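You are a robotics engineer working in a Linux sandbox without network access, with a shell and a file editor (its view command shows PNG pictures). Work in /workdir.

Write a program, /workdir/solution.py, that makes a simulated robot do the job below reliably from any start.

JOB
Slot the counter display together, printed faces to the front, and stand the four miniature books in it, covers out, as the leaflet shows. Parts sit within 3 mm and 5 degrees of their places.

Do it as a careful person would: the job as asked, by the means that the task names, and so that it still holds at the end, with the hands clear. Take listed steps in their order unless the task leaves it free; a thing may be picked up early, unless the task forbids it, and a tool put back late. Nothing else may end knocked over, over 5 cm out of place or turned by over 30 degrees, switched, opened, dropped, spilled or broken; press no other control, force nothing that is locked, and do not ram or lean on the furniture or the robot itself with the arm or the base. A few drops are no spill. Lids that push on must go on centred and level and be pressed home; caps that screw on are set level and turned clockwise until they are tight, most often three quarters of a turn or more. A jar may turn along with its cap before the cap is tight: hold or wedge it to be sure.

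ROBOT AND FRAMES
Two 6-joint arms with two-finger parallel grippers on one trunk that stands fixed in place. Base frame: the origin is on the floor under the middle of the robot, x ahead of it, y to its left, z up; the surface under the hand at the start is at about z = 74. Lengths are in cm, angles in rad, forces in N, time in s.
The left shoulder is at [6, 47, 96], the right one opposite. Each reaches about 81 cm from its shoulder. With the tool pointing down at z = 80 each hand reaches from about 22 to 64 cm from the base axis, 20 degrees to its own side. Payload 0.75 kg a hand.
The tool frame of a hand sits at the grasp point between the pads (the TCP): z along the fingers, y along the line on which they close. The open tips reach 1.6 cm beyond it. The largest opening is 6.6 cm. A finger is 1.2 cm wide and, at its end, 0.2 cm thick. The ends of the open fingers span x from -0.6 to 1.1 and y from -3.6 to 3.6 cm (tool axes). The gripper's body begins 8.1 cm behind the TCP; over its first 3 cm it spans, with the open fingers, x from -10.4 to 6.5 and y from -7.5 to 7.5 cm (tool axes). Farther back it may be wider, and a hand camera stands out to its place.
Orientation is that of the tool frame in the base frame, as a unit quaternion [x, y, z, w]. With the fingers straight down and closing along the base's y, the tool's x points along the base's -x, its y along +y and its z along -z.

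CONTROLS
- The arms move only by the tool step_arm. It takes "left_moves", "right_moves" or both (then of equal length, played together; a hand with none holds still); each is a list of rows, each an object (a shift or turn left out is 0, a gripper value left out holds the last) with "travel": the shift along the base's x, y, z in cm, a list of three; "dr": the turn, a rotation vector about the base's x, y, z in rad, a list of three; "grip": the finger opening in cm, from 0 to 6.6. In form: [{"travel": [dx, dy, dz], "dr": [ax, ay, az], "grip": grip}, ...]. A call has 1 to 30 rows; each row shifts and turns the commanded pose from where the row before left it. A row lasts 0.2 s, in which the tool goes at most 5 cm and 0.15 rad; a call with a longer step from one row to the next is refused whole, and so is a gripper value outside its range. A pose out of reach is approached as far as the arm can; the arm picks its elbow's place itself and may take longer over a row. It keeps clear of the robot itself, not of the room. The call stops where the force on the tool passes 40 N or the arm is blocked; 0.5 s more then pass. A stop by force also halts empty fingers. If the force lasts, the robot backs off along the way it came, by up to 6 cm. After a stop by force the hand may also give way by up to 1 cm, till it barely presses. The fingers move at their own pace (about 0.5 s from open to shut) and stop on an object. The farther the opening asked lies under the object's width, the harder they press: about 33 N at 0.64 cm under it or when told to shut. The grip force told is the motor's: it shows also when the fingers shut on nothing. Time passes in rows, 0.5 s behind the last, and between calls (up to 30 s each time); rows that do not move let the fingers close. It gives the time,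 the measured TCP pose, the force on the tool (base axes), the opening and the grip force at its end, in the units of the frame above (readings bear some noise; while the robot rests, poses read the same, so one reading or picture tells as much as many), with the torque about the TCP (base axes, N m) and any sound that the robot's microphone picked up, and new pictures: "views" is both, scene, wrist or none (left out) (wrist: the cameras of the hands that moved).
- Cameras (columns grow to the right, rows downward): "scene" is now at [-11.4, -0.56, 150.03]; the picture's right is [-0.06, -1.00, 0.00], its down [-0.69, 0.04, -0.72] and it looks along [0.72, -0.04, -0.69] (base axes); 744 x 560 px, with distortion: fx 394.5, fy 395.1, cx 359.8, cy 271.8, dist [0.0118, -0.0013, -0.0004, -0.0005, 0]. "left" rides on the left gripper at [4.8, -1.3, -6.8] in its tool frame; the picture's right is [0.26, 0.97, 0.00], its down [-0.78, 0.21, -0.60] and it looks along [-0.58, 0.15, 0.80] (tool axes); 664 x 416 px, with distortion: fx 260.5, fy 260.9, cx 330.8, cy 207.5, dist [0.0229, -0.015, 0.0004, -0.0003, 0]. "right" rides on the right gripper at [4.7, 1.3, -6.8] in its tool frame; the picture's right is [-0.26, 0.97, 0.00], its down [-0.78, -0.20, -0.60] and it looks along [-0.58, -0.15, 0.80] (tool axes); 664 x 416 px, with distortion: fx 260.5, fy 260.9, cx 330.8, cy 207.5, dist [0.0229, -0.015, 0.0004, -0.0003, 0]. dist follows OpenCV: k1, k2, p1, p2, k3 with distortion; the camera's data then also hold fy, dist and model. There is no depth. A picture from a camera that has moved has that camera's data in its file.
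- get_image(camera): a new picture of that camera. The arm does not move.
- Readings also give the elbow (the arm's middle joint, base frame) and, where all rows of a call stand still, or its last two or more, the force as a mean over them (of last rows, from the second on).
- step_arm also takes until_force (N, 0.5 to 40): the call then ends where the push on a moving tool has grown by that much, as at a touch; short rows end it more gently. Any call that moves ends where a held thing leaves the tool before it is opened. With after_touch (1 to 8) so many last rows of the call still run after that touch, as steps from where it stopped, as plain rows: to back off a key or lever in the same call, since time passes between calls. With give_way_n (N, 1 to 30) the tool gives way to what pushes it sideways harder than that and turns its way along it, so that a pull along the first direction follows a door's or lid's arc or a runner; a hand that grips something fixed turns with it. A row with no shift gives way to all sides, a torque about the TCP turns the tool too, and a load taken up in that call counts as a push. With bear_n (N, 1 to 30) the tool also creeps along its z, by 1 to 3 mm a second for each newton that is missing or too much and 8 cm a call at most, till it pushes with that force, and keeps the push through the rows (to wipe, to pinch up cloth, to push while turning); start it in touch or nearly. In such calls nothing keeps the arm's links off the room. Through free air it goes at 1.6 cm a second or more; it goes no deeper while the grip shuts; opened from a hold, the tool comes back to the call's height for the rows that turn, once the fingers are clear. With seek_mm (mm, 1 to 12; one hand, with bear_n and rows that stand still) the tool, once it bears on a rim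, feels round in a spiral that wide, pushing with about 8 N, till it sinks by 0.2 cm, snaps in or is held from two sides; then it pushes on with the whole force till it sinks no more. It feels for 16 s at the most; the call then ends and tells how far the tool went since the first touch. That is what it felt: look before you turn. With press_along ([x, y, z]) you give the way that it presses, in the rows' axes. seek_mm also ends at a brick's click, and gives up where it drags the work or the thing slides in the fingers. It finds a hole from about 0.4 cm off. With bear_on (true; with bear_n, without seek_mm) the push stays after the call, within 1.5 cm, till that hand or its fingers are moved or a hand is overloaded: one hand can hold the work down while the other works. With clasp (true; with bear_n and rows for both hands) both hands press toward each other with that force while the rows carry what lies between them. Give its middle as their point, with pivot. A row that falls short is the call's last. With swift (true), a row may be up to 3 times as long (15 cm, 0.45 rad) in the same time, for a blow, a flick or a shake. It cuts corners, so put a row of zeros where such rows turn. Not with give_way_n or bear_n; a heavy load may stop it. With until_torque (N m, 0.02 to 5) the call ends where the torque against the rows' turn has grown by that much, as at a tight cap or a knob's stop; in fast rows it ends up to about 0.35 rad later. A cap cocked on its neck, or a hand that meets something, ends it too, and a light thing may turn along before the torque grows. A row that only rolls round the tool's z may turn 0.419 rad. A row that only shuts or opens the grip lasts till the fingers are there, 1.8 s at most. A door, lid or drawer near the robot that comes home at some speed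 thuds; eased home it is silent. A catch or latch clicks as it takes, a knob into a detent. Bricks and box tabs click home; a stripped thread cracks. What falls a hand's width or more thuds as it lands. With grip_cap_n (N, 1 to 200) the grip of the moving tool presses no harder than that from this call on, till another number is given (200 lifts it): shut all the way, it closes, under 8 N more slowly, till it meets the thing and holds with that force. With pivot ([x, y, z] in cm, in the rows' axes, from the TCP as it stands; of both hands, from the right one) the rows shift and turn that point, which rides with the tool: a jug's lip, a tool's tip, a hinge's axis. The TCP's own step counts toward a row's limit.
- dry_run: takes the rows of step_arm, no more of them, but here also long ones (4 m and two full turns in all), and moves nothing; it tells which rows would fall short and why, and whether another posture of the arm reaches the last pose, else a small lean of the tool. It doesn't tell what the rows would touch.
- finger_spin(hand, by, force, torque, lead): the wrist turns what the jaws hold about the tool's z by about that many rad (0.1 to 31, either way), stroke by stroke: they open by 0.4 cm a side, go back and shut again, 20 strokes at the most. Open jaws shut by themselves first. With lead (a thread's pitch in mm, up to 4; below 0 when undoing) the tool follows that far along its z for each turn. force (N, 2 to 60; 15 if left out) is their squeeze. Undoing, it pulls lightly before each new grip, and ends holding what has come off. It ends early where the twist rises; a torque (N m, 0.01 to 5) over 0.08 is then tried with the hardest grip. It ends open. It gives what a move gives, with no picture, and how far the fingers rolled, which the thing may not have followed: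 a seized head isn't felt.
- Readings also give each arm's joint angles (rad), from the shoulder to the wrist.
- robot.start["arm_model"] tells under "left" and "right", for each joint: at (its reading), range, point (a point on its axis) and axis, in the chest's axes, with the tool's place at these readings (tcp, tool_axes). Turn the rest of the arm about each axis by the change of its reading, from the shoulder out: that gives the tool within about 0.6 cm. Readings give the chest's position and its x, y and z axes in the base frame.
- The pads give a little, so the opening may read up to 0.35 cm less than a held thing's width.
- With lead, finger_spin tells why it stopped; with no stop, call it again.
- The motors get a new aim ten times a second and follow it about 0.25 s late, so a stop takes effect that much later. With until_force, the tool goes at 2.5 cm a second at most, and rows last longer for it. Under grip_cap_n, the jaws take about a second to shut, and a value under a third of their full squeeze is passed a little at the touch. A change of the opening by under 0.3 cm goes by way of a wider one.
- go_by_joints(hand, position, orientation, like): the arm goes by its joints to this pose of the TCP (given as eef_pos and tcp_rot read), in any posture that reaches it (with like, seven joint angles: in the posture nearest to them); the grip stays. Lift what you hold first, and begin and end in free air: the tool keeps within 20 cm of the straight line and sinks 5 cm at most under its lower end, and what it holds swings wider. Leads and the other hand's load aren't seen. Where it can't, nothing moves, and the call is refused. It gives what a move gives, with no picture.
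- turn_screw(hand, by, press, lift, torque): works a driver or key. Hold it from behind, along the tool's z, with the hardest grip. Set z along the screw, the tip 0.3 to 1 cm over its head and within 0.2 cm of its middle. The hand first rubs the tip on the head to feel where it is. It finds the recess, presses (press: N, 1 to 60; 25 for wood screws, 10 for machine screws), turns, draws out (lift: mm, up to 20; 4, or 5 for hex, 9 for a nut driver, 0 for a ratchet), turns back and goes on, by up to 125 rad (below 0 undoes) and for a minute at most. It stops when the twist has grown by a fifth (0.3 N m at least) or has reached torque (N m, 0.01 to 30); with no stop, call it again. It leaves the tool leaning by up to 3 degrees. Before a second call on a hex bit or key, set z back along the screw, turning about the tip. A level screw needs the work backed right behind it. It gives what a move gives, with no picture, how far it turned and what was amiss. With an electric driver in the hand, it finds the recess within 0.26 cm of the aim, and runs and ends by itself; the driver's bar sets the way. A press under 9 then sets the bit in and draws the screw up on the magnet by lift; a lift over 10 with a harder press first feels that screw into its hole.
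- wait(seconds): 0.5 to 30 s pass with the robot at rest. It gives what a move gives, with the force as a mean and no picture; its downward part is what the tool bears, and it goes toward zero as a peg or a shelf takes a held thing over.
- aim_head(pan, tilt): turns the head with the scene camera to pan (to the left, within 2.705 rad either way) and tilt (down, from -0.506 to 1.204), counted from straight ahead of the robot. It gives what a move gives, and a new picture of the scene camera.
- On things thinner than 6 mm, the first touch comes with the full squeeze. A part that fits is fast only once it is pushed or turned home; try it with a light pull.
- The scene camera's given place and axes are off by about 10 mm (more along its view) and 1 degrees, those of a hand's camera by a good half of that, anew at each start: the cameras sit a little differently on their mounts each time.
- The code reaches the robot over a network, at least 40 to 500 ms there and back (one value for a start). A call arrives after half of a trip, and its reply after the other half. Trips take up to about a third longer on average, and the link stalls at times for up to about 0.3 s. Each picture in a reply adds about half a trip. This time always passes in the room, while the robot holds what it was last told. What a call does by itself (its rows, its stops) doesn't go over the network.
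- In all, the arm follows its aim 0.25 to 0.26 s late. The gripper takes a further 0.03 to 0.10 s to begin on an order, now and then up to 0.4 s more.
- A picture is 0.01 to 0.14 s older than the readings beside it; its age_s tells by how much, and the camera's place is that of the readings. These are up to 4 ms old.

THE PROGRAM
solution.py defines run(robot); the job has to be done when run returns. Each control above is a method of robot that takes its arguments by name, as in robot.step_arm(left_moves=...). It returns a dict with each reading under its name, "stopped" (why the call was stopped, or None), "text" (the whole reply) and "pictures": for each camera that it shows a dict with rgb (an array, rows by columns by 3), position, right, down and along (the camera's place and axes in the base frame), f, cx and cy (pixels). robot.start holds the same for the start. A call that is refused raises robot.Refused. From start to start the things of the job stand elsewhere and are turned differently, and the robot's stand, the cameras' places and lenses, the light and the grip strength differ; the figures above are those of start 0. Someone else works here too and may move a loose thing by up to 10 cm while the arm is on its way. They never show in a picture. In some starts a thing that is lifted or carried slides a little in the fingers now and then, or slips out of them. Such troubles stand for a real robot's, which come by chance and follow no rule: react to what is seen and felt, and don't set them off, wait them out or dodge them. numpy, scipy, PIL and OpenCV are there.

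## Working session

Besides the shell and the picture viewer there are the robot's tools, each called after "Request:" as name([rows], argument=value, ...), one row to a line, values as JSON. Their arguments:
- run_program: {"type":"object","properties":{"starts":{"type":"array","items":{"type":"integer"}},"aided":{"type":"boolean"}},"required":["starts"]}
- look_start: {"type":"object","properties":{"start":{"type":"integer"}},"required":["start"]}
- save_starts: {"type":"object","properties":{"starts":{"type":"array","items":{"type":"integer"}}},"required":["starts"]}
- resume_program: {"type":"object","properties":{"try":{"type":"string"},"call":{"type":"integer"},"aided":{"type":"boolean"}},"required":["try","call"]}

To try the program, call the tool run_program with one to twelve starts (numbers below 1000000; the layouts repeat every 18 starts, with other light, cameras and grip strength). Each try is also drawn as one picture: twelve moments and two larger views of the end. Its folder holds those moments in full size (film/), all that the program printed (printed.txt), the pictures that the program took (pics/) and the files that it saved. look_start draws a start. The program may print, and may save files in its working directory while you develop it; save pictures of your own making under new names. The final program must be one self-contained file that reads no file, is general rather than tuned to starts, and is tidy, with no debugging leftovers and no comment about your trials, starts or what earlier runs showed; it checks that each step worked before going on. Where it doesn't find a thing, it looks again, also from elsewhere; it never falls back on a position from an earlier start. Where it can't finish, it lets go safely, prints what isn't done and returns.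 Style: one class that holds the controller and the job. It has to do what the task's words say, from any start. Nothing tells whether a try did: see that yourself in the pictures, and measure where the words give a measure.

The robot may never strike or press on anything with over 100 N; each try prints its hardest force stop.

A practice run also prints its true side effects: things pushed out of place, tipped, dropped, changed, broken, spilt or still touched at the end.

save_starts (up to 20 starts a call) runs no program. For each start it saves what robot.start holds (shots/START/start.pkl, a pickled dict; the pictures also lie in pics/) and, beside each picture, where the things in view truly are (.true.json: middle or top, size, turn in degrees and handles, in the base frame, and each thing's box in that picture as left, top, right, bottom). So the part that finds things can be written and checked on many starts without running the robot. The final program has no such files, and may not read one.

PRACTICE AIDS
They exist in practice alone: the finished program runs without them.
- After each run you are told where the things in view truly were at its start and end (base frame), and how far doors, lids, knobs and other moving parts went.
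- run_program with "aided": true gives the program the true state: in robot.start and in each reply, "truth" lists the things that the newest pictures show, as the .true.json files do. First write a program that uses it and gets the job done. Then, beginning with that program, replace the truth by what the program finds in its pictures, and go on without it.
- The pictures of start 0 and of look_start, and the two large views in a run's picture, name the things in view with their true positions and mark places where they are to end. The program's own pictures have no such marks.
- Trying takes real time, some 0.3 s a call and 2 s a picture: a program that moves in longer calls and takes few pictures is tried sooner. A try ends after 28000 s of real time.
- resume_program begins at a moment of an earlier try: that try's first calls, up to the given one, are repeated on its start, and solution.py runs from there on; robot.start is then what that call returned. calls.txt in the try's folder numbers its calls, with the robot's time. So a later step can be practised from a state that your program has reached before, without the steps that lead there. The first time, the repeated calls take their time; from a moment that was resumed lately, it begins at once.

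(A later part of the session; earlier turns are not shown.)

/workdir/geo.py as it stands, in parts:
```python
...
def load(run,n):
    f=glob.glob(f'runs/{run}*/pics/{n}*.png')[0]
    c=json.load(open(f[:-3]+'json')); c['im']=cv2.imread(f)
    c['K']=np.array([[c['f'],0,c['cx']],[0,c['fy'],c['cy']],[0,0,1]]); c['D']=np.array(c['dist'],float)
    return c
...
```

```bash
cd /workdir && ls -la . src runs shots/0 shots/0/pics tmp | head -120 && cat src/a_geom.py
```

```text
.:
total 84
drwxr-xr-x  8 agent agent 4096 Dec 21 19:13 .
drwxr-xr-x 22 root  root  4096 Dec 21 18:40 ..
-rw-r--r--  1 agent agent  465 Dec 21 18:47 e1.py
-rw-r--r--  1 agent agent 1948 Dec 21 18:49 e2.py
-rw-r--r--  1 agent agent 1069 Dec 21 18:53 e3.py
-rw-r--r--  1 agent agent 2104 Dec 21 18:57 e4.py
-rw-r--r--  1 agent agent 1769 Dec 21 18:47 explib.py
-rw-r--r--  1 agent agent 4196 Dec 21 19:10 fingcal.py
-rw-r--r--  1 agent agent 3773 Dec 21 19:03 geo.py
-rw-r--r--  1 agent agent 1216 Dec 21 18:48 kin.py
-rwxr-xr-x  1 agent agent   52 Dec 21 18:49 mk.sh
drwxr-xr-x  2 agent agent 4096 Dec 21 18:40 pics
drwxr-xr-x  9 agent agent 4096 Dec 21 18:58 runs
-rw-r--r--  1 agent agent  719 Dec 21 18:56 sheet.py
drwxr-xr-x 20 agent agent 4096 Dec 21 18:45 shots
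-rw-r--r--  1 agent agent 5089 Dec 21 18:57 solution.py
drwxr-xr-x  2 agent agent 4096 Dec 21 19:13 src
drwxr-xr-x  3 agent agent 4096 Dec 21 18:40 start0
drwxr-xr-x  2 agent agent 4096 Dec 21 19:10 tmp

runs:
total 36
drwxr-xr-x 9 agent agent 4096 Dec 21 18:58 .
drwxr-xr-x 8 agent agent 4096 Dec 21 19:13 ..
drwxr-xr-x 3 agent agent 4096 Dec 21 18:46 002_start1
drwxr-xr-x 4 agent agent 4096 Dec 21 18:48 003_start0
drwxr-xr-x 4 agent agent 4096 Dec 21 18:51 004_start15
drwxr-xr-x 4 agent agent 4096 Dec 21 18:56 005_start8
drwxr-xr-x 4 agent agent 4096 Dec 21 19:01 006_start15
drwxr-xr-x 4 agent agent 4096 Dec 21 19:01 006_start16
drwxr-xr-x 4 agent agent 4096 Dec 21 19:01 006_start9

shots/0:
total 2860
drwxr-xr-x  3 agent agent    4096 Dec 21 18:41 .
drwxr-xr-x 20 agent agent    4096 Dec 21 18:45 ..
drwxr-xr-x  2 agent agent    4096 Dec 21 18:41 pics
-rw-r--r--  1 agent agent 2912323 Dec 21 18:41 start.pkl

shots/0/pics:
total 1140
drwxr-xr-x 2 agent agent   4096 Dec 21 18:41 .
drwxr-xr-x 3 agent agent   4096 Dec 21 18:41 ..
-rw-r--r-- 1 agent agent    273 Jan  1  1970 000_left.json
-rw-r--r-- 1 agent agent 329699 Jan  1  1970 000_left.png
-rw-r--r-- 1 agent agent   2439 Jan  1  1970 000_left.true.json
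-rw-r--r-- 1 agent agent    276 Jan  1  1970 000_right.json
-rw-r--r-- 1 agent agent 335625 Jan  1  1970 000_right.png
-rw-r--r-- 1 agent agent   2474 Jan  1  1970 000_right.true.json
-rw-r--r-- 1 agent agent    276 Jan  1  1970 000_scene.json
-rw-r--r-- 1 agent agent 465603 Jan  1  1970 000_scene.png
-rw-r--r-- 1 agent agent   2537 Jan  1  1970 000_scene.true.json

src:
total 32
drwxr-xr-x 2 agent agent  4096 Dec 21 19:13 .
drwxr-xr-x 8 agent agent  4096 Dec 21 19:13 ..
-rw-r--r-- 1 agent agent 10767 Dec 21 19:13 a_geom.py
-rw-r--r-- 1 agent agent  9235 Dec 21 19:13 b_vision.py

tmp:
total 26892
drwxr-xr-x 2 agent agent    4096 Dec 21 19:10 .
drwxr-xr-x 8 agent agent    4096 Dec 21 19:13 ..
-rw-r--r-- 1 agent agent 1309776 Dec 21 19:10 a.png
-rw-r--r-- 1 agent agent 1465111 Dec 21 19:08 b.png
-rw-r--r-- 1 agent agent    3356 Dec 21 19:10 fing.pkl
-rw-r--r-- 1 agent agent 1814037 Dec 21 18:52 r0.png
-rw-r--r-- 1 agent agent 2208750 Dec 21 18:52 r1.png
-rw-r--r-- 1 agent agent 2231820 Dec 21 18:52 r2.png
-rw-r--r-- 1 agent agent 2431223 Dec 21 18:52 r3.png
-rw-r--r-- 1 agent agent 1233398 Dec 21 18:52 r4.png
-rw-r--r-- 1 agent agent 2005932 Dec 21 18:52 r5.png
-rw-r--r-- 1 agent agent 2150652 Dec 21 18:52 r6.png
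-rw-r--r-- 1 agent agent 2224521 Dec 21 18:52 r7.png
-rw-r--r-- 1 agent agent 2018981 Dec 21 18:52 r8.png
-rw-r--r-- 1 agent agent 1212287 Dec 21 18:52 r9.png
-rw-r--r-- 1 agent agent     996 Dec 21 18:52 rect.py
-rw-r--r-- 1 agent agent 1740627 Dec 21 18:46 sheet0.png
-rw-r--r-- 1 agent agent 1757221 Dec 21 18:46 sheet1.png
-rw-r--r-- 1 agent agent 1690854 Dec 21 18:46 sheet2.png
"""Slots the counter display together and stands the four books in it.

Lengths are in cm.  A pose is a 4 x 4 matrix.  A part's own axes have x to the
right, y to the back and z up, with the origin under the middle of its foot.
"""
from types import SimpleNamespace as Record

import cv2
import numpy as np
from scipy.spatial.transform import Rotation

TABLE_Z = 74.0
BOARD = 0.8
SPACING = 0.15
DEG = np.pi / 180
HANDS = ("left", "right")
BOOKS = ("red", "green", "yellow", "blue")


# ---------------------------------------------------------------- poses

def shift(x=0.0, y=0.0, z=0.0):
    return twist([x, y, z, 0, 0, 0])


def turn(x=0.0, y=0.0, z=0.0):
    """The pose of a rotation vector that is given in degrees."""
    return twist([0, 0, 0, x * DEG, y * DEG, z * DEG])


def twist(six):
    pose = np.eye(4)
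    pose[:3, :3] = cv2.Rodrigues(np.array(six[3:], float))[0]
    pose[:3, 3] = six[:3]
    return pose


def rotvec(matrix):
    return Rotation.from_matrix(matrix[:3, :3]).as_rotvec()


def untwist(pose):
    return np.concatenate([pose[:3, 3], rotvec(pose)])


def inverse(pose):
    back = np.eye(4)
    back[:3, :3] = pose[:3, :3].T
    back[:3, 3] = -pose[:3, 3] @ pose[:3, :3]
    return back


def carry(pose, points):
    return np.asarray(points, float) @ pose[:3, :3].T + pose[:3, 3]


def yaw_of(pose):
    return np.arctan2(pose[1, 0], pose[0, 0]) / DEG


def wrap(degrees):
    return (degrees + 180) % 360 - 180


def spread(x, y, z, about_x, about_y, about_z):
    """Standard deviations of a pose, given in cm and degrees."""
    return np.array([x, y, z, about_x * DEG, about_y * DEG, about_z * DEG])


# ---------------------------------------------------------------- shapes

# Log brightness (facing up), redness and blueness, relative to the table.
PAINTS = {
    "table": (0.0, 0.0, 0.0), "room": (-0.6, 0.0, 0.0), "dark": (-1.5, 0.03, 0.08),
    "plinth": (-0.5, 0.17, 0.33), "bevel": (-0.7, 0.17, 0.32), "slot": (-1.3, 0.15, 0.3),
    "violet": (-0.15, 0.23, 0.24), "pink": (-0.15, 0.31, 0.24), "teal": (-0.4, -0.53, 0.3),
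    "gold": (-0.2, 0.21, -1.0), "wood": (-0.75, 0.24, -0.31), "rim": (-0.05, 0.12, 0.08),
    "step": (0.1, 0.04, 0.1), "clip": (0.05, 0.03, 0.0), "pages": (0.0, 0.06, -0.15),
    "dot": (0.0, 0.05, -0.05), "spot": (-0.4, 0.12, 0.35),
    "red": (-0.85, 0.95, -0.65), "green": (-0.6, -0.45, -0.12),
    "yellow": (-0.2, 0.17, -0.9), "blue": (-0.6, -0.35, 0.62),
}
SHADE = 0.55
LIGHT = 0.35


def tone(paint, up):
    """The colour to expect of a face whose normal has this upward part."""
    return np.array(PAINTS[paint]) - [SHADE * (1 - max(up, -0.3)), 0, 0]


def prism(outline, front, back, paints):
    """An anticlockwise outline in x and z, drawn out from y = front to back.

    paints are those of the front and of the back, and a function that gives
    the paint of the wall between two points of the outline."""
    outline = [tuple(point) for point in outline]
    sides = list(zip(outline, outline[1:] + outline[:1]))
    faces, edges = [], []
    cuts = sorted({x for x, _ in outline})
    for a, b in zip(cuts, cuts[1:]):
        spans = [np.interp([a, b], *zip(*sorted(side))) for side in sides
                 if min(side)[0] <= a and max(side)[0] >= b]
        low, high = sorted(spans, key=sum)
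        strip = [(a, low[0]), (b, low[1]), (b, high[1]), (a, high[0])]
        faces.append(([(x, front, z) for x, z in strip], paints[0]))
        faces.append(([(x, back, z) for x, z in strip[::-1]], paints[1]))
    for p, q in sides:
        wall = [(p[0], front, p[1]), (p[0], back, p[1]), (q[0], back, q[1]), (q[0], front, q[1])]
        faces.append((wall, paints[2](p, q)))
        edges += [(wall[0], wall[3]), (wall[1], wall[2]), (wall[0], wall[1])]
    return faces, edges


def block(xs, ys, zs, paint, front=None, left=None):
    outline = [(xs[0], zs[0]), (xs[1], zs[0]), (xs[1], zs[1]), (xs[0], zs[1])]
    walls = lambda p, q: left if left and p[0] == q[0] == xs[0] else paint
    return prism(outline, *ys, (front or paint, front or paint, walls))


def card(outline, paint, back=None):
    return prism(outline, -0.15, 0.15, (paint, back or paint, lambda p, q: "rim"))


def solid(pieces, dots=(), dot_paints=None):
    """Faces for casting rays, and points along the edges for fitting."""
    quads = np.array([quad for faces, _ in pieces for quad, _ in faces], float)
    normals = np.cross(quads[:, 2] - quads[:, 0], quads[:, 3] - quads[:, 1])
    normals /= np.linalg.norm(normals, axis=1, keepdims=True)
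    points, ways, order, line = [], [], [], []
    for number, (a, b) in enumerate(np.array([e for _, edges in pieces for e in edges], float)):
        length = np.linalg.norm(b - a)
        count = int(max(1, length // SPACING))
        points.append(a + np.outer((np.arange(count) + 0.5) / count, b - a))
        ways.append(np.tile((b - a) / length, (count, 1)))
        order.append(np.arange(count) - count // 2)
        line.append(np.full(count, number))
    printed = sum(map(len, points))
    angles = np.arange(16) * np.pi / 8
    for x, z in dots:
        points.append(np.c_[x + 0.55 * np.cos(angles), np.full(16, -0.151), z + 0.55 * np.sin(angles)])
        ways.append(np.c_[-np.sin(angles), np.zeros(16), np.cos(angles)])
        order.append(np.arange(16))
        line.append(np.full(16, len(line)))
    points = np.vstack(points)
    corners = quads.reshape(-1, 3)
    return Record(
        quads=quads, normals=normals, points=points, ways=np.vstack(ways),
        paints=np.array([PAINTS[paint] for faces, _ in pieces for _, paint in faces]),
        order=np.concatenate(order), line=np.concatenate(line),
        printed=np.arange(len(points)) >= printed, dot_paints=dot_paints,
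        low=corners.min(0), high=corners.max(0))


def cross_panel(height, slot, paint, rows, dot):
    outline = [(-9, 0)]
    for x in (-7.5, 7.5):
        outline += [(x - 0.33, 0), (x - 0.18, 0.15), (x - 0.18, slot),
                    (x + 0.18, slot), (x + 0.18, 0.15), (x + 0.33, 0)]
    outline += [(9, 0), (9, height - 0.4), (8.6, height), (-8.6, height), (-9, height - 0.4)]
    dots = [(x, height - 1.6 - 3 * row) for x in np.linspace(-6.5, 6.5, 7) for row in range(rows)]
    return solid([card(outline, paint, "violet")], dots, (dot, paint))


def make_shapes():
    groove = [(-10, 0), (10, 0), (10, 2)]
    for x in (7.5, -7.5):
        groove += [(x + 0.33, 2), (x + 0.18, 1.85), (x + 0.18, 0.6),
                   (x - 0.18, 0.6), (x - 0.18, 1.85), (x - 0.33, 2)]
    groove.append((-10, 2))
    walls = lambda p, q: ("plinth" if {p[1], q[1]} <= {0, 2} else "bevel" if 2 in (p[1], q[1]) else "slot")
    side = [(-5.8, 0), (5.8, 0), (6, 0.2), (6, 15.2), (5.8, 15.4), (4.15, 15.4), (3.98, 15.23),
            (3.98, 9.9), (3.62, 9.9), (3.62, 15.23), (3.45, 15.4), (-0.45, 9.35), (-0.62, 9.18),
            (-0.62, 5.95), (-0.98, 5.95), (-0.98, 9.18), (-1.15, 9.35), (-4.2, 5.0), (-4.37, 4.83),
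            (-4.37, 3.2), (-4.73, 3.2), (-4.73, 4.83), (-4.9, 5.0), (-6, 5.0), (-6, 0.2)]
    sign = [(-7.5, 2), (7.5, 2), (7.5, 6.8), (7.15, 7.65), (6.3, 8), (-6.3, 8), (-7.15, 7.65), (-7.5, 6.8)]

    def rails(x, y, long, gap, top, across=True):
        spans = [(-gap / 2 - 0.4, -gap / 2), (gap / 2, gap / 2 + 0.4)]
        if across:
            return [block((x - long, x + long), (y + a, y + b), (BOARD, top), "wood") for a, b in spans]
        return [block((x + a, x + b), (y - long, y + long), (BOARD, top), "wood") for a, b in spans]

    shapes = {
        "plinth": solid([prism(groove, -6.06, 6.06, ("plinth", "plinth", walls)),
                         block((-10, 10), (-7.3, -6.06), (0, 2), "plinth"),
                         block((-10, 10), (6.06, 7.3), (0, 2), "plinth"),
                         block((-6, 6), (-7.32, -7.3), (0.45, 1.55), "gold")]),
        "step": solid([block((-7.2, 7.2), (-2, 2), (0, 6), "step")]),
        "back": cross_panel(17, 8.5, "pink", 5, "spot"),
        "middle": cross_panel(8.8, 4.55, "teal", 3, "dot"),
        "lip": cross_panel(3.6, 1.8, "pink", 1, "dot"),
        "header": solid([card(sign, "gold", "violet"),
                         block((-3.5, 3.5), (-0.45, -0.18), (0, 2.8), "clip"),
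                         block((-3.5, 3.5), (0.18, 0.45), (0, 2.8), "clip")]),
        "side holder": solid([block((-10, 10), (-13.5, 13.5), (0, BOARD), "wood")]
                             + rails(-3.5, 6, 5, 0.38, 2.2, False) + rails(3.5, 6, 5, 0.38, 2.2, False)),
        "cross holder": solid([block((-10, 10), (-15, 15), (0, BOARD), "wood")]
                              + rails(0, -13, 6, 0.38, 2) + rails(0, 0.5, 2.5, 1.0, 2)
                              + rails(0, 6.8, 6, 0.38, 2) + rails(0, 12.2, 6, 0.38, 2)),
    }
    shapes["left side"] = shapes["right side"] = solid([card(side, "violet")])
    for book in BOOKS:
        shapes[book] = solid([block((-2.8, 2.8), (-1.1, 1.1), (0, 8.2), "pages", book, book)])
    return shapes


def finger_points(gap, sign):
    """The corners of a finger's blade and of its root, in the tool's axes."""
    blade = [(0.78, 0, 1.73), (-0.2, 0, 1.73), (0.78, 0.22, 1.73), (-0.2, 0.22, 1.73),
             (1.64, 0.43, -2.5), (1.64, 2.03, -2.5), (-1.73, 0.43, -2.5), (-1.73, 2.03, -2.5)]
    root = [(x, y, z) for x, z in ((1.7, -2.5), (2.75, -3.5), (2.95, -4.6), (2.7, -6.2), (2.0, -8.1),
                                   (-1.73, -2.5), (-2.64, -5), (-2.64, -8.1))
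            for y in (0.43 - 0.1 * (z + 2.5), 2.2 - 0.25 * max(z + 2.5, -3))]
    return [(np.array(part) + [0, gap / 2, 0]) * [1, sign, 1] for part in (blade, root)]


def finger_shape(gap):
    """The three edges of each finger that its own camera sees in outline."""
    lines = [((0.78, 0, 1.735), (-0.197, 0, 1.735), 0.25, 0.75, 5),
             ((-0.197, 0, 1.735), (-2.638, 0.68, -5), 0.06, 0.8, 20),
             ((0.781, 0.216, 1.735), (1.642, 2.035, -2.5), 0.06, 0.8, 20)]
    points, ways, inner = [], [], []
    for sign in (1, -1):
        for a, b, first, last, count in lines:
            along = np.linspace(first, last, count)[:, None]
            spots = (np.add(a, along * np.subtract(b, a)) + [0, gap / 2, 0]) * [1, sign, 1]
            points.append(spots)
            ways.append(np.tile(np.subtract(b, a) * [1, sign, 1], (count, 1)))
            inner.append(np.c_[np.full(count, 0.2), np.full(count, sign * (gap / 2 + 0.4)), spots[:, 2] - 0.6])
    return np.vstack(points), np.vstack(ways), np.vstack(inner)


def corners(xs, ys, zs):
    return np.array([(x, y, z) for x in xs for y in ys for z in zs], float)


HAND_BODY = [corners((-2.4, 2.4), (-7.5, 7.5), (-11.2, -8.1)),
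             corners((-3, 3), (-3, 3), (-20, -11)),
             corners((-10.4, -3), (-2.3, 2.3), (-13, -8.1)),
             corners((2.4, 6.5), (-2.4, 2.4), (-11, -8.1))]
```

```bash
cd /workdir && cat src/b_vision.py && cat kin.py && cat explib.py && cat fingcal.py && cat sheet.py && cat mk.sh
```

```text
# ---------------------------------------------------------------- pictures

def develop(picture):
    """A picture with its lens data, and its colours in the terms of PAINTS."""
    rgb = picture["rgb"].astype(np.float32)
    logs = np.log(rgb + 4)
    mix = np.array([[1 / 3, 1 / 3, 1 / 3], [1, -1, 0], [-0.5, -0.5, 1]], np.float32)
    colours = cv2.transform(logs, mix)
    few = cv2.blur(colours, (5, 5))[2::5, 2::5].reshape(-1, 3)
    bright = few[few[:, 0] > np.percentile(few[:, 0], 55)]
    white = np.zeros(3)
    for reach in (0.2, 0.12, 0.07, 0.05):
        grey = bright[np.hypot(*(bright - white)[:, 1:].T) < reach]
        if len(grey) > 30:
            white = np.array([np.percentile(grey[:, 0], 65), *np.median(grey[:, 1:], 0)])
    return Record(rgb=rgb, colours=colours - white.astype(np.float32), size=np.array(rgb.shape[1::-1]),
                  focal=np.array([picture["f"], picture.get("fy", picture["f"])]),
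                  centre=np.array([picture["cx"], picture["cy"]]),
                  dist=np.array(picture.get("dist", np.zeros(5)), float))


def camera_pose(picture):
    pose = np.eye(4)
    axes = np.array([picture["right"], picture["down"], picture["along"]], float).T
    pose[:3, :3] = Rotation.from_matrix(axes).as_matrix()
    pose[:3, 3] = picture["position"]
    return pose


def project(view, points):
    """The pixels of points that are given in the camera's axes."""
    flat = points[..., :2] / np.maximum(points[..., 2:], 0.05)
    x, y = flat[..., 0], flat[..., 1]
    square = np.minimum(x * x + y * y, 3.0)
    k1, k2, p1, p2 = view.dist[:4]
    bent = flat * (1 + square * (k1 + k2 * square))[..., None]
    bent[..., 0] += 2 * p1 * np.clip(x * y, -2, 2) + p2 * (square + 2 * np.minimum(x * x, 3))
    bent[..., 1] += 2 * p2 * np.clip(x * y, -2, 2) + p1 * (square + 2 * np.minimum(y * y, 3))
    return bent * view.focal + view.centre


def within(view, pixels, margin):
    return np.all((pixels > margin) & (pixels < view.size - 1 - margin), axis=-1)


def lookup(image, pixels):
    pixels = pixels.astype(np.float32)
    return cv2.remap(image, pixels[..., 0], pixels[..., 1], cv2.INTER_LINEAR, borderMode=cv2.BORDER_REPLICATE)


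def hull_mask(view, hulls):
    """Where convex things, given by their corners in the camera's axes, show."""
    mask = np.zeros(view.size[::-1], np.uint8)
    steps = np.linspace(0, 1, 9)[:, None, None, None]
    for hull in hulls:
        if hull[:, 2].min() < 1:
            hull = (hull[:, None] * steps + hull[None] * (1 - steps)).reshape(-1, 3)
        hull = hull[hull[:, 2] > 0.4]
        if len(hull) > 2:
            outline = cv2.convexHull(np.round(project(view, hull)).astype(np.int32))
            cv2.fillConvexPoly(mask, outline, 1)
    return mask


def cast(bodies, camera, rays):
    """The depth and the expected colour of what rays (x, y, 1) meet first.

    bodies are pairs of a shape and its pose in the camera's axes."""
    up = camera[2, :3]
    slope = rays @ up
    depth = np.where(slope < -1e-3, (TABLE_Z - camera[2, 3]) / np.minimum(slope, -1e-3), 1e4)
    spot = camera[:2, 3] + depth[:, None] * (rays @ camera[:2, :3].T)
    on_table = (spot[:, 0] > 24) & (spot[:, 0] < 90) & (np.abs(spot[:, 1]) < 70)
    colour = np.where(on_table[:, None], PAINTS["table"], PAINTS["room"])
    for shape, pose in bodies:
        quads, normals = carry(pose, shape.quads), shape.normals @ pose[:3, :3].T
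        offsets = np.einsum("fi,fi->f", quads[:, 0], normals)
        facing = np.flatnonzero((offsets < 0) & (quads[..., 2].max(1) > 0))
        chosen = np.arange(len(rays))
        if len(facing) and quads[..., 2].min() > 0.1:
            flat = (quads[..., :2] / quads[..., 2:]).reshape(-1, 2)
            chosen = np.flatnonzero(np.all((rays[:, :2] >= flat.min(0)) & (rays[:, :2] <= flat.max(0)), 1))
        if not len(facing) or not len(chosen):
            continue
        quads = quads[facing]
        walls = np.cross(np.roll(quads, -1, 1), quads).transpose(1, 2, 0)
        ray, face = np.nonzero((rays[chosen] @ walls).min(0) >= 0)
        ray, face = chosen[ray], facing[face]
        far = offsets[face] / np.minimum(np.einsum("ni,ni->n", rays[ray], normals[face]), -1e-9)
        order = np.argsort(-far)
        order = order[far[order] < depth[ray[order]]]
        ray, face = ray[order], face[order]
        depth[ray] = far[order]
        colour[ray] = shape.paints[face]
        colour[ray, 0] -= SHADE * (1 - np.maximum(normals[face] @ up, -0.3))
    return depth, colour


def visible_edges(view, camera, bodies, wanted, pitch, aside):
    """Points on the edges of the wanted bodies that the camera should see.

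    They lie about pitch pixels apart and come with the colours that are to be
    expected so many pixels aside, before and behind the edge."""
    found = []
    for number in wanted:
        shape, pose = bodies[number]
        points = carry(pose, shape.points)
        index = np.flatnonzero((points[:, 2] > 2) & within(view, project(view, points), 3))
        points, ways = points[index], shape.ways[index] @ pose[:3, :3].T
        flat = points[:, :2] / points[:, 2:]
        run = (ways[:, :2] - flat * ways[:, 2:]) / points[:, 2:] * view.focal[0]
        pace = np.linalg.norm(run, axis=1) + 1e-6
        stride = 2 ** np.clip(np.round(np.log2(pitch / (pace * SPACING))), 0, 6).astype(int)
        printed = shape.printed[index]
        stride[printed] = np.minimum(stride[printed], 4)
        front = pose[:3, 1] @ pose[:3, 3] > 0
        keep = (shape.order[index] % stride == 0) & ~(printed & ((pace < 2.5 * aside) | (not front)))
        normal = np.c_[run[:, 1], -run[:, 0]] / pace[:, None]
        found.append((np.full(keep.sum(), number), index[keep], points[keep], normal[keep], printed[keep]))
    body, index, points, normal, printed = (np.concatenate(column) for column in zip(*found))
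    keep = np.ones(len(body), bool)
    if len(body):
        keep = lookup(view.hidden, project(view, points)[:, None])[:, 0] == 0
        depth, _ = cast(bodies, camera, points / points[:, 2:])
        keep &= depth > points[:, 2] - 0.03
    body, index, points, normal, printed = (column[keep] for column in (body, index, points, normal, printed))
    beside = np.c_[normal, np.zeros(len(normal))] * aside / view.focal[0]
    rays = points / points[:, 2:]
    before, behind = np.split(cast(bodies, camera, np.vstack([rays - beside, rays + beside]))[1], 2)
    for number in np.unique(body[printed]):
        dots = printed & (body == number)
        behind[dots], before[dots] = (tone(paint, 0) for paint in bodies[number][0].dot_paints)
    keep = np.linalg.norm((behind - before) * [LIGHT, 1, 1], axis=1) > 0.08
    return Record(body=body[keep], index=index[keep], points=points[keep], normal=normal[keep],
                  before=before[keep], behind=behind[keep])


def edge_scores(view, edges, reach, aside):
    """How well the picture shows each expected edge at steps along its normal."""
    stride = aside / 3
    count = int(np.ceil(reach / stride))
    steps = np.arange(-count - 4, count + 5) * stride
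    pixels = project(view, edges.points)[:, None] + steps[:, None] * edges.normal[:, None]
    weights = np.array([LIGHT, 1, 1], np.float32)
    line = lookup(view.colours, pixels)
    line = (line + lookup(view.colours, pixels + edges.normal[:, None, ::-1] * [1.0, -1.0])
            + lookup(view.colours, pixels - edges.normal[:, None, ::-1] * [1.0, -1.0])) / 3 * weights
    line = cv2.blur(line, (3, 1))
    before, behind = line[:, :-8], line[:, 8:]
    want_before, want_behind = ((side * weights).astype(np.float32)[:, None] for side in (edges.before, edges.behind))
    want = want_behind - want_before
    size = np.linalg.norm(want, axis=2)
    rise = behind - before
    along = (rise * want).sum(2) / size
    agree = np.maximum(along, 0) / (np.linalg.norm(rise, axis=2) + 0.01)
    slack = (0.1 + 0.25 * size) ** 2
    misfit = (((before - want_before) ** 2).sum(2) + ((behind - want_behind) ** 2).sum(2)) / slack
    score = np.tanh(np.maximum(along, 0) / (0.05 + 0.3 * size)) * agree ** 2 / (1 + (misfit / 3) ** 2)
    raw = cv2.blur(lookup(view.rgb, pixels), (3, 1))
    steep = np.linalg.norm(raw[:, 5:-3] - raw[:, 3:-5], axis=2)
    score *= within(view, pixels[:, 4:-4], 1) & (lookup(view.hidden, pixels[:, 4:-4]) == 0)
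    return steps[4:-4], score, steep


def edge_peaks(steps, score, steep):
    """The places where the colour changes most steeply, with their scores."""
    left, middle, right = steep[:, :-2], steep[:, 1:-1], steep[:, 2:]
    peak = (middle > left) & (middle >= right)
    fine = 0.5 * (left - right) / np.minimum(left - 2 * middle + right, -1e-3)
    places = steps[1:-1] + (steps[1] - steps[0]) * np.clip(fine, -0.5, 0.5)
    worth = score[:, 1:-1] * peak * middle / (middle + 2)
    best = np.argsort(-worth, axis=1)[:, :4]
    return np.take_along_axis(places, best, 1), np.take_along_axis(worth, best, 1)


def edge_pull(view, camera, points, normal):
    """Pixels along the normal for each cm that points move along the base's axes."""
    sideways = normal * view.focal / points[:, 2:]
    inward = -(sideways * points[:, :2]).sum(1) / points[:, 2]
    return np.c_[sideways, inward] @ camera[:3, :3].T
import numpy as np
from scipy.spatial.transform import Rotation as Rot
class Arm:
    def __init__(s,m,chest=(0,0,96)):
        keep=[0,1,3,4,5,6]
        s.at=np.array(m['at'])[keep]; s.rng=np.array(m['range'])[keep]
        s.pt=np.array(m['point'])[keep]+chest; s.ax=np.array(m['axis'])[keep]
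        s.ax/=np.linalg.norm(s.ax,axis=1)[:,None]
        s.tcp=np.array(m['tcp'])+chest; s.R=Rot.from_matrix(np.array(m['tool_axes']).T).as_matrix()
    def fk(s,q):
        R=np.eye(3); t=np.zeros(3); P=[];A=[]
        for i in range(6):
            P.append(R@s.pt[i]+t); A.append(R@s.ax[i])
            Q=Rot.from_rotvec(s.ax[i]*(q[i]-s.at[i])).as_matrix()
            t=t+R@(s.pt[i]-Q@s.pt[i]); R=R@Q
        return R@s.tcp+t,R@s.R,np.array(P),np.array(A)
    def ik(s,p,R,q=None):
        q=s.at.copy() if q is None else q.copy()
        for _ in range(60):
            a,B,P,A=s.fk(q)
            e=np.r_[p-a,20*Rot.from_matrix(R@B.T).as_rotvec()]
            if np.linalg.norm(e)<1e-3: break
            J=np.vstack([np.cross(A,a-P).T,20*A.T])
            d=np.linalg.solve(J.T@J+1.0*np.eye(6),J.T@e)
            q=np.clip(q+d*min(1,0.4/np.abs(d).max()),s.rng[:,0],s.rng[:,1])
        return q,np.linalg.norm(e)
import numpy as np, pickle, time
from scipy.spatial.transform import Rotation as Rot
DOWN=np.array([[-1,0,0],[0,1,0],[0,0,-1.]])
def Rz(a): return Rot.from_rotvec([0,0,np.radians(a)]).as_matrix()
def Ry(a): return Rot.from_rotvec([0,np.radians(a),0]).as_matrix()
def Rx(a): return Rot.from_rotvec([np.radians(a),0,0]).as_matrix()
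class X:
    def __init__(s,robot):
        s.r=robot; s.last=robot.start; s.log=[]
        s.cmd={h:s.pose(h) for h in('left','right')}
    def pose(s,h):
        return np.array(s.last[h+'_eef_pos'],float),Rot.from_quat(s.last[h+'_tcp_rot']).as_matrix()
    def rec(s,r,tag=''):
        s.last=r
        s.log.append(dict(tag=tag,cmd={h:(c[0].copy(),c[1].copy()) for h,c in s.cmd.items()},**{k:v for k,v in r.items()}))
        return r
    def go(s,h,p=None,R=None,grip=None,step=3.,views='none',hold=0,tag='',**kw):
        p0,R0=s.cmd[h]
        p=p0 if p is None else np.array(p,float); R=R0 if R is None else R
        d=p-p0; w=Rot.from_matrix(R@R0.T).as_rotvec()
        n=max(1,int(np.ceil(max(np.linalg.norm(d)/step,np.linalg.norm(w)/0.12))))
        rows=[dict(travel=list(d/n),dr=list(w/n)) for _ in range(n)]+[dict(travel=[0,0,0]) for _ in range(hold)]
        if grip is not None:
            for r in rows: r['grip']=grip
        while rows:
            a,rows=rows[:30],rows[30:]
            r=s.r.step_arm(**{h+'_moves':a},views=views if not rows else 'none',**kw)
        s.cmd[h]=(p,R)
        s.rec(r,tag)
        q,Q=s.pose(h)
        print(tag,h,'t',r['time'],'cmd',np.round(p,2),'err',np.round(q-p,2),'rot',np.round(np.degrees(Rot.from_matrix(Q@R.T).as_rotvec()),2),'F',r[h+'_force'],'gap',r[h+'_finger_gap'],r['stopped'])
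        return r
    def save(s,name='log.pkl'):
        pickle.dump(s.log,open(name,'wb'))
import pickle,numpy as np,cv2,glob
from scipy.spatial.transform import Rotation as Rot
from scipy.optimize import least_squares
from scipy.ndimage import map_coordinates as mc
V=[]
def add(d,h,key):
    p=d['pictures'][h]; Rt=Rot.from_quat(d[h+'_tcp_rot']).as_matrix()
    Rc=np.array([p['right'],p['down'],p['along']]).T
    V.append(dict(key=key+h,h=h,g=d[h+'_finger_gap'],im=p['rgb'].astype(float).max(2),R=Rot.from_matrix(Rt.T@Rc).as_matrix(),p=Rt.T@(p['position']-np.array(d[h+'_eef_pos'])),K=np.array([[p['f'],0,p['cx']],[0,p['fy'],p['cy']],[0,0,1]]),D=np.array(p['dist'])))
for s in range(18):
    d=pickle.load(open(f'shots/{s}/start.pkl','rb'))
    for h in('left','right'): add(d,h,str(s))
for s in (15,9,16):
    for d in pickle.load(open(f'runs/006_start{s}/log.pkl','rb')):
        for h in d['pictures']:
            if 2.5<d[h+'_finger_gap']<4: add(d,h,str(s))
for h in('left','right'):
    if 0: print(h,np.mean([v['p'] for v in V if v['h']==h],0).round(3),np.std([v['p'] for v in V if v['h']==h],0).round(3),np.mean([v['R'] for v in V if v['h']==h],0).round(4), {tuple(v['K'].ravel()) for v in V if v['h']==h})
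keys=sorted({v['key'] for v in V})
def lines(m):
    return [(np.array([m[0],m[6],m[8]]),np.array([m[1],m[6],m[8]])),(np.array([m[1],m[6],m[8]]),np.array([m[2],m[7],-5])),(np.array([m[0],m[3],m[8]]),np.array([m[4],m[5],-2.5]))]
def pr(v,e,P):
    R=Rot.from_rotvec(e[3:]).as_matrix()@v['R']; p=v['p']+e[:3]
    return cv2.projectPoints((P-p)@R,np.zeros(3),np.zeros(3),v['K'],v['D'])[0][:,0]
def pts(v,m):
    P=[];T=[];id=[]
    for sg in(1,-1):
        for k,(a,b) in enumerate(lines(m)):
            t=np.linspace(.25,.75,5) if k==0 else np.linspace(.06,.8,14)
            q=a+t[:,None]*(b-a); q[:,1]=sg*(q[:,1]+v['g']/2); d=(b-a)*[1,sg,1]
            P.append(q);T.append(q+.01*d);id+=[k]*len(t)
    return np.vstack(P),np.vstack(T),np.array(id)
M=9;m=np.array([.7,-.35,-1.8,.1,1.9,1.4,0,.2,1.6]);E={k:np.zeros(6) for k in keys}
for it,rng in enumerate([35,25,16,12,8,6,4,3,3,2]):
    obs=[]
    for v in V:
        P,T,id=pts(v,m); e=E[v['key']]; a=pr(v,e,P); t=pr(v,e,T)-a; t/=np.linalg.norm(t,axis=1)[:,None]; n=np.c_[t[:,1],-t[:,0]]
        c=np.c_[np.zeros(len(P)),np.sign(P[:,1])*(v['g']/2+.3),np.minimum(P[:,2],1)-.3]
        n*=np.sign(((a-pr(v,e,c))*n).sum(1))[:,None]
        s=np.arange(-rng-3,rng+3.01,.5);Q=a[:,None]+s[None,:,None]*n[:,None]
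        I=mc(v['im'],[Q[...,1],Q[...,0]],order=1,mode='nearest');g=np.gradient(I,axis=1)
        sc=g*(np.roll(I,6,1)<62); sc[:,:6]=0; sc[:,-6:]=0
        j=np.clip(sc.argmax(1),1,len(s)-2);i=np.arange(len(j))
        o=s[j]+.25*(g[i,j-1]-g[i,j+1])/np.minimum(g[i,j-1]-2*g[i,j]+g[i,j+1],-1e-3).clip(max=-1e-3)
        ok=(a[:,1]<410)&(sc[i,j]>4)&(np.abs(o-s[j])<1)
        obs.append((a+o[:,None]*n,n,ok))
    def f(x):
        r=[]
        for v,(u,n,ok) in zip(V,obs):
            k=keys.index(v['key']); r.append(((pr(v,x[M+6*k:M+6+6*k],pts(v,x[:M])[0])-u)*n).sum(1)[ok]/(rng/6))
        return np.concatenate(r)
    x=np.r_[m,np.concatenate([E[k] for k in keys])]
    W=np.r_[np.full(M,.1),np.tile([1/.3]*3+[1/.008]*3,len(keys))]; x0=np.r_[m,np.zeros(6*len(keys))]
    own=np.concatenate([np.full(o[2].sum(),keys.index(v['key'])) for v,o in zip(V,obs)])
    for _ in range(4):
        r=f(x);J=np.zeros((len(r),len(x)))
        for j in range(6):
            d=np.zeros(len(x));d[M+j::6]=1e-5;J[np.arange(len(r)),M+6*own+j]=(f(x+d)-r)/1e-5
        for j in range(M):
            d=np.zeros(len(x));d[j]=1e-4;J[:,j]=(f(x+d)-r)/1e-4
        w=1/(1+r*r)
        x=x-np.linalg.solve(J.T@(J*w[:,None])+np.diag(W*W),J.T@(w*r)+W*W*(x-x0))
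    m=x[:M];E={k:x[M+6*i:M+6+6*i] for i,k in enumerate(keys)}
    print(rng,m.round(3),len(r),np.median(np.abs(r))*rng/6)
A=np.array(list(E.values()));print('mean',A.mean(0).round(3),'std',A.std(0).round(3),np.degrees(A[:,3:].std(0)).round(2))
pickle.dump((m,E),open('tmp/fing.pkl','wb'))
ims=[]
for v in V[10:12]+V[-2:]:
    im=cv2.cvtColor(np.clip(v['im']*1.5,0,255).astype('u1'),cv2.COLOR_GRAY2BGR)
    for q in pr(v,E[v['key']],pts(v,m)[0]): cv2.circle(im,tuple(np.round(q*16).astype(int)),16,(0,0,255),-1,shift=4)
    ims.append(im)
from sheet import sheet; sheet(ims)
#!/usr/bin/env python3
import sys,cv2,numpy as np
def sheet(ims,cols=2,out='tmp/a.png'):
    h=max(i.shape[0] for i in ims);w=max(i.shape[1] for i in ims)
    ims=[cv2.copyMakeBorder(i,0,h-i.shape[0],0,w-i.shape[1],cv2.BORDER_CONSTANT) for i in ims]
    while len(ims)%cols: ims.append(ims[0]*0)
    cv2.imwrite(out,np.vstack([np.hstack(ims[i:i+cols]) for i in range(0,len(ims),cols)]))
if __name__=='__main__':
    import glob
    out,run=sys.argv[1:3]
    ims=[]
    for n in sys.argv[3:]:
        f=glob.glob(f'runs/{run}*/pics/{n}*.png')[0]
        im=cv2.imread(f); im=np.clip(im*1.3,0,255).astype('u1'); cv2.putText(im,f.split('/')[-1],(5,15),0,.5,(0,255,255)); ims.append(im)
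    sheet(ims,out=f'tmp/{out}.png')
#!/bin/bash
cat kin.py explib.py "$1" > solution.py
```

View /workdir/start0/pics/000_scene.png

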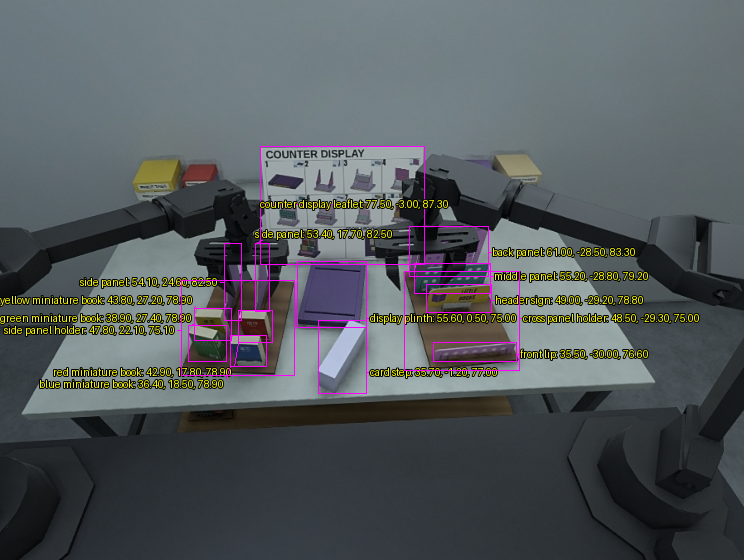

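```bash
cd /workdir && cat shots/0/pics/000_scene.true.json && ls runs/005_start8/pics runs/006_start15/pics | grep png | tr '\n' ' ' && python3 -c "
import pickle
d=pickle.load(open('shots/0/start.pkl','rb'))
print(d.keys()); print(d['arm_model']['left']); print({k:(v if k!='rgb' else v.shape) for k,v in d['pictures']['left'].items()})
"
```

```text
{"time_s": 0.0, "things": [{"name": "display plinth", "centre": [55.6, 0.5, 75.0], "size": [20.0, 14.6, 2.0], "yaw": 172.0, "tilt": 0, "foot_top_z": [74.0, 76.0], "box": [297, 261, 366, 327]}, {"name": "side panel", "centre": [54.1, 24.6, 82.5], "size": [0.3, 12.0, 15.4], "yaw": -95.0, "tilt": 3, "foot_top_z": [74.8, 90.2], "box": [224, 243, 241, 320]}, {"name": "side panel", "centre": [53.4, 17.7, 82.5], "size": [0.3, 12.0, 15.4], "yaw": -95.0, "tilt": 3, "foot_top_z": [74.8, 90.2], "box": [255, 243, 269, 311]}, {"name": "front lip", "centre": [35.5, -30.0, 76.6], "size": [18.0, 0.3, 3.6], "yaw": -87.0, "tilt": 0, "foot_top_z": [74.8, 78.4], "box": [433, 342, 516, 361]}, {"name": "middle panel", "centre": [55.2, -28.8, 79.2], "size": [18.0, 0.3, 8.8], "yaw": -87.0, "tilt": 0, "foot_top_z": [74.8, 83.6], "box": [414, 263, 490, 293]}, {"name": "back panel", "centre": [61.0, -28.5, 83.3], "size": [18.0, 0.3, 17.0], "yaw": -87.0, "tilt": 3, "foot_top_z": [74.8, 91.8], "box": [409, 226, 488, 276]}, {"name": "card step", "centre": [35.7, -1.2, 77.0], "size": [14.4, 4.0, 6.0], "yaw": -29.0, "tilt": 0, "foot_top_z": [74.0, 80.0], "box": [318, 320, 366, 393]}, {"name": "header sign", "centre": [49.0, -29.2, 78.8], "size": [15.0, 0.9, 8.0], "yaw": -87.0, "tilt": 0, "foot_top_z": [74.8, 82.8], "box": [426, 284, 491, 312]}, {"name": "red miniature book", "centre": [42.9, 17.8, 78.9], "size": [2.2, 5.6, 8.2], "yaw": 175.0, "tilt": 0, "foot_top_z":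 [74.8, 83.0], "box": [238, 310, 272, 342]}, {"name": "green miniature book", "centre": [38.9, 27.4, 78.9], "size": [2.2, 5.6, 8.2], "yaw": -19.0, "tilt": 0, "foot_top_z": [74.8, 83.0], "box": [188, 325, 226, 361]}, {"name": "yellow miniature book", "centre": [43.8, 27.2, 78.9], "size": [2.2, 5.6, 8.2], "yaw": 175.0, "tilt": 0, "foot_top_z": [74.8, 83.0], "box": [194, 308, 231, 340]}, {"name": "blue miniature book", "centre": [36.4, 18.5, 78.9], "size": [2.2, 5.6, 8.2], "yaw": 175.0, "tilt": 0, "foot_top_z": [74.8, 83.0], "box": [230, 335, 266, 366]}, {"name": "side panel holder", "centre": [47.8, 22.1, 75.1], "size": [20.0, 27.0, 2.2], "yaw": -95.0, "tilt": 0, "foot_top_z": [74.0, 76.2], "box": [181, 280, 294, 375]}, {"name": "cross panel holder", "centre": [48.5, -29.3, 75.0], "size": [20.0, 30.0, 2.0], "yaw": -87.0, "tilt": 0, "foot_top_z": [74.0, 76.0], "box": [404, 271, 519, 370]}, {"name": "counter display leaflet", "centre": [77.5, -3.0, 87.3], "size": [42.0, 19.3, 26.5], "yaw": -90.0, "tilt": 0, "foot_top_z": [74.0, 100.5], "box": [260, 146, 424, 264]}]}000_left.png 000_right.png 000_scene.png 003_left.png 005_left.png 006_left.png 007_left.png 009_left.png 012_left.png 013_left.png 015_left.png 077_right.png 078_right.png 079_right.png 082_scene.png 000_left.png 000_right.png 000_scene.png 003_left.png 006_left.png 007_left.png 009_left.png 012_right.png 013_right.png 026_right.png 028_right.png 030_right.png 031_right.png 033_left.png 034_left.png 044_right.png 046_right.png 048_right.png 049_right.png 051_left.png 052_left.png 056_left.png 066_right.png 068_right.png 069_right.png 071_right.png 072_left.png 073_left.png 082_right.png 085_right.png 086_right.png 087_right.png 089_left.png 090_left.png dict_keys(['stopped', 'text', 'time', 'left_eef_pos', 'left_tcp_rot',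 'left_force', 'left_wrist_torque', 'left_finger_gap', 'left_finger_force', 'left_joint angles', 'left_elbow', 'right_eef_pos', 'right_tcp_rot', 'right_force', 'right_wrist_torque', 'right_finger_gap', 'right_finger_force', 'right_joint angles', 'right_elbow', 'chest position', 'chest axes', 'head pan, tilt', 'pictures', 'arm_model'])
{'at': [0.76864, 0.37402, 0.0, 1.40272, 0.00017, 1.3816, 0.76393], 'range': [[-3.05433, 3.05433], [-1.81514, 1.22173], [0.0, 0.0], [0.03491, 3.10669], [-3.05433, 3.05433], [-1.8326, 2.19911], [-3.05433, 3.05433]], 'point': [[6.0, 47.0, -4.8], [6.0, 47.0, 0.0], [6.0, 47.0, 0.0], [17.87, 35.53, 25.75], [31.94, 21.92, 21.66], [38.98, 15.11, 19.62], [38.85, 15.23, 9.14]], 'axis': [[0.0, 0.0, -1.0], [0.6951, 0.7189, 0.0], [0.0, 0.0, 0.0], [0.6951, 0.7189, 0.0], [-0.7037, 0.6804, 0.2045], [0.6951, 0.7189, -0.0001], [0.0122, -0.0116, 0.9999]], 'slides': [False, False, False, False, False, False, False], 'tcp': [38.74, 15.35, -0.36], 'tool_axes': [[-0.9999, 0.0037, 0.0114], [0.0039, 0.9999, 0.0116], [-0.0114, 0.0116, -0.9999]]}
{'position': array([ 34.08,  13.97, 102.46]), 'right': array([-0.2512,  0.9678,  0.0147]), 'down': array([0.7837, 0.1945, 0.5898]), 'along': array([ 0.568 ,  0.1597, -0.8074]), 'f': 260.5, 'cx': 330.8, 'cy': 207.5, 'fy': 260.9, 'dist': array([ 0.0229, -0.015 ,  0.0004, -0.0003,  0.    ]), 'model': 'radial', 'age_s': 0.027, 'rgb': (416, 664, 3)}
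```

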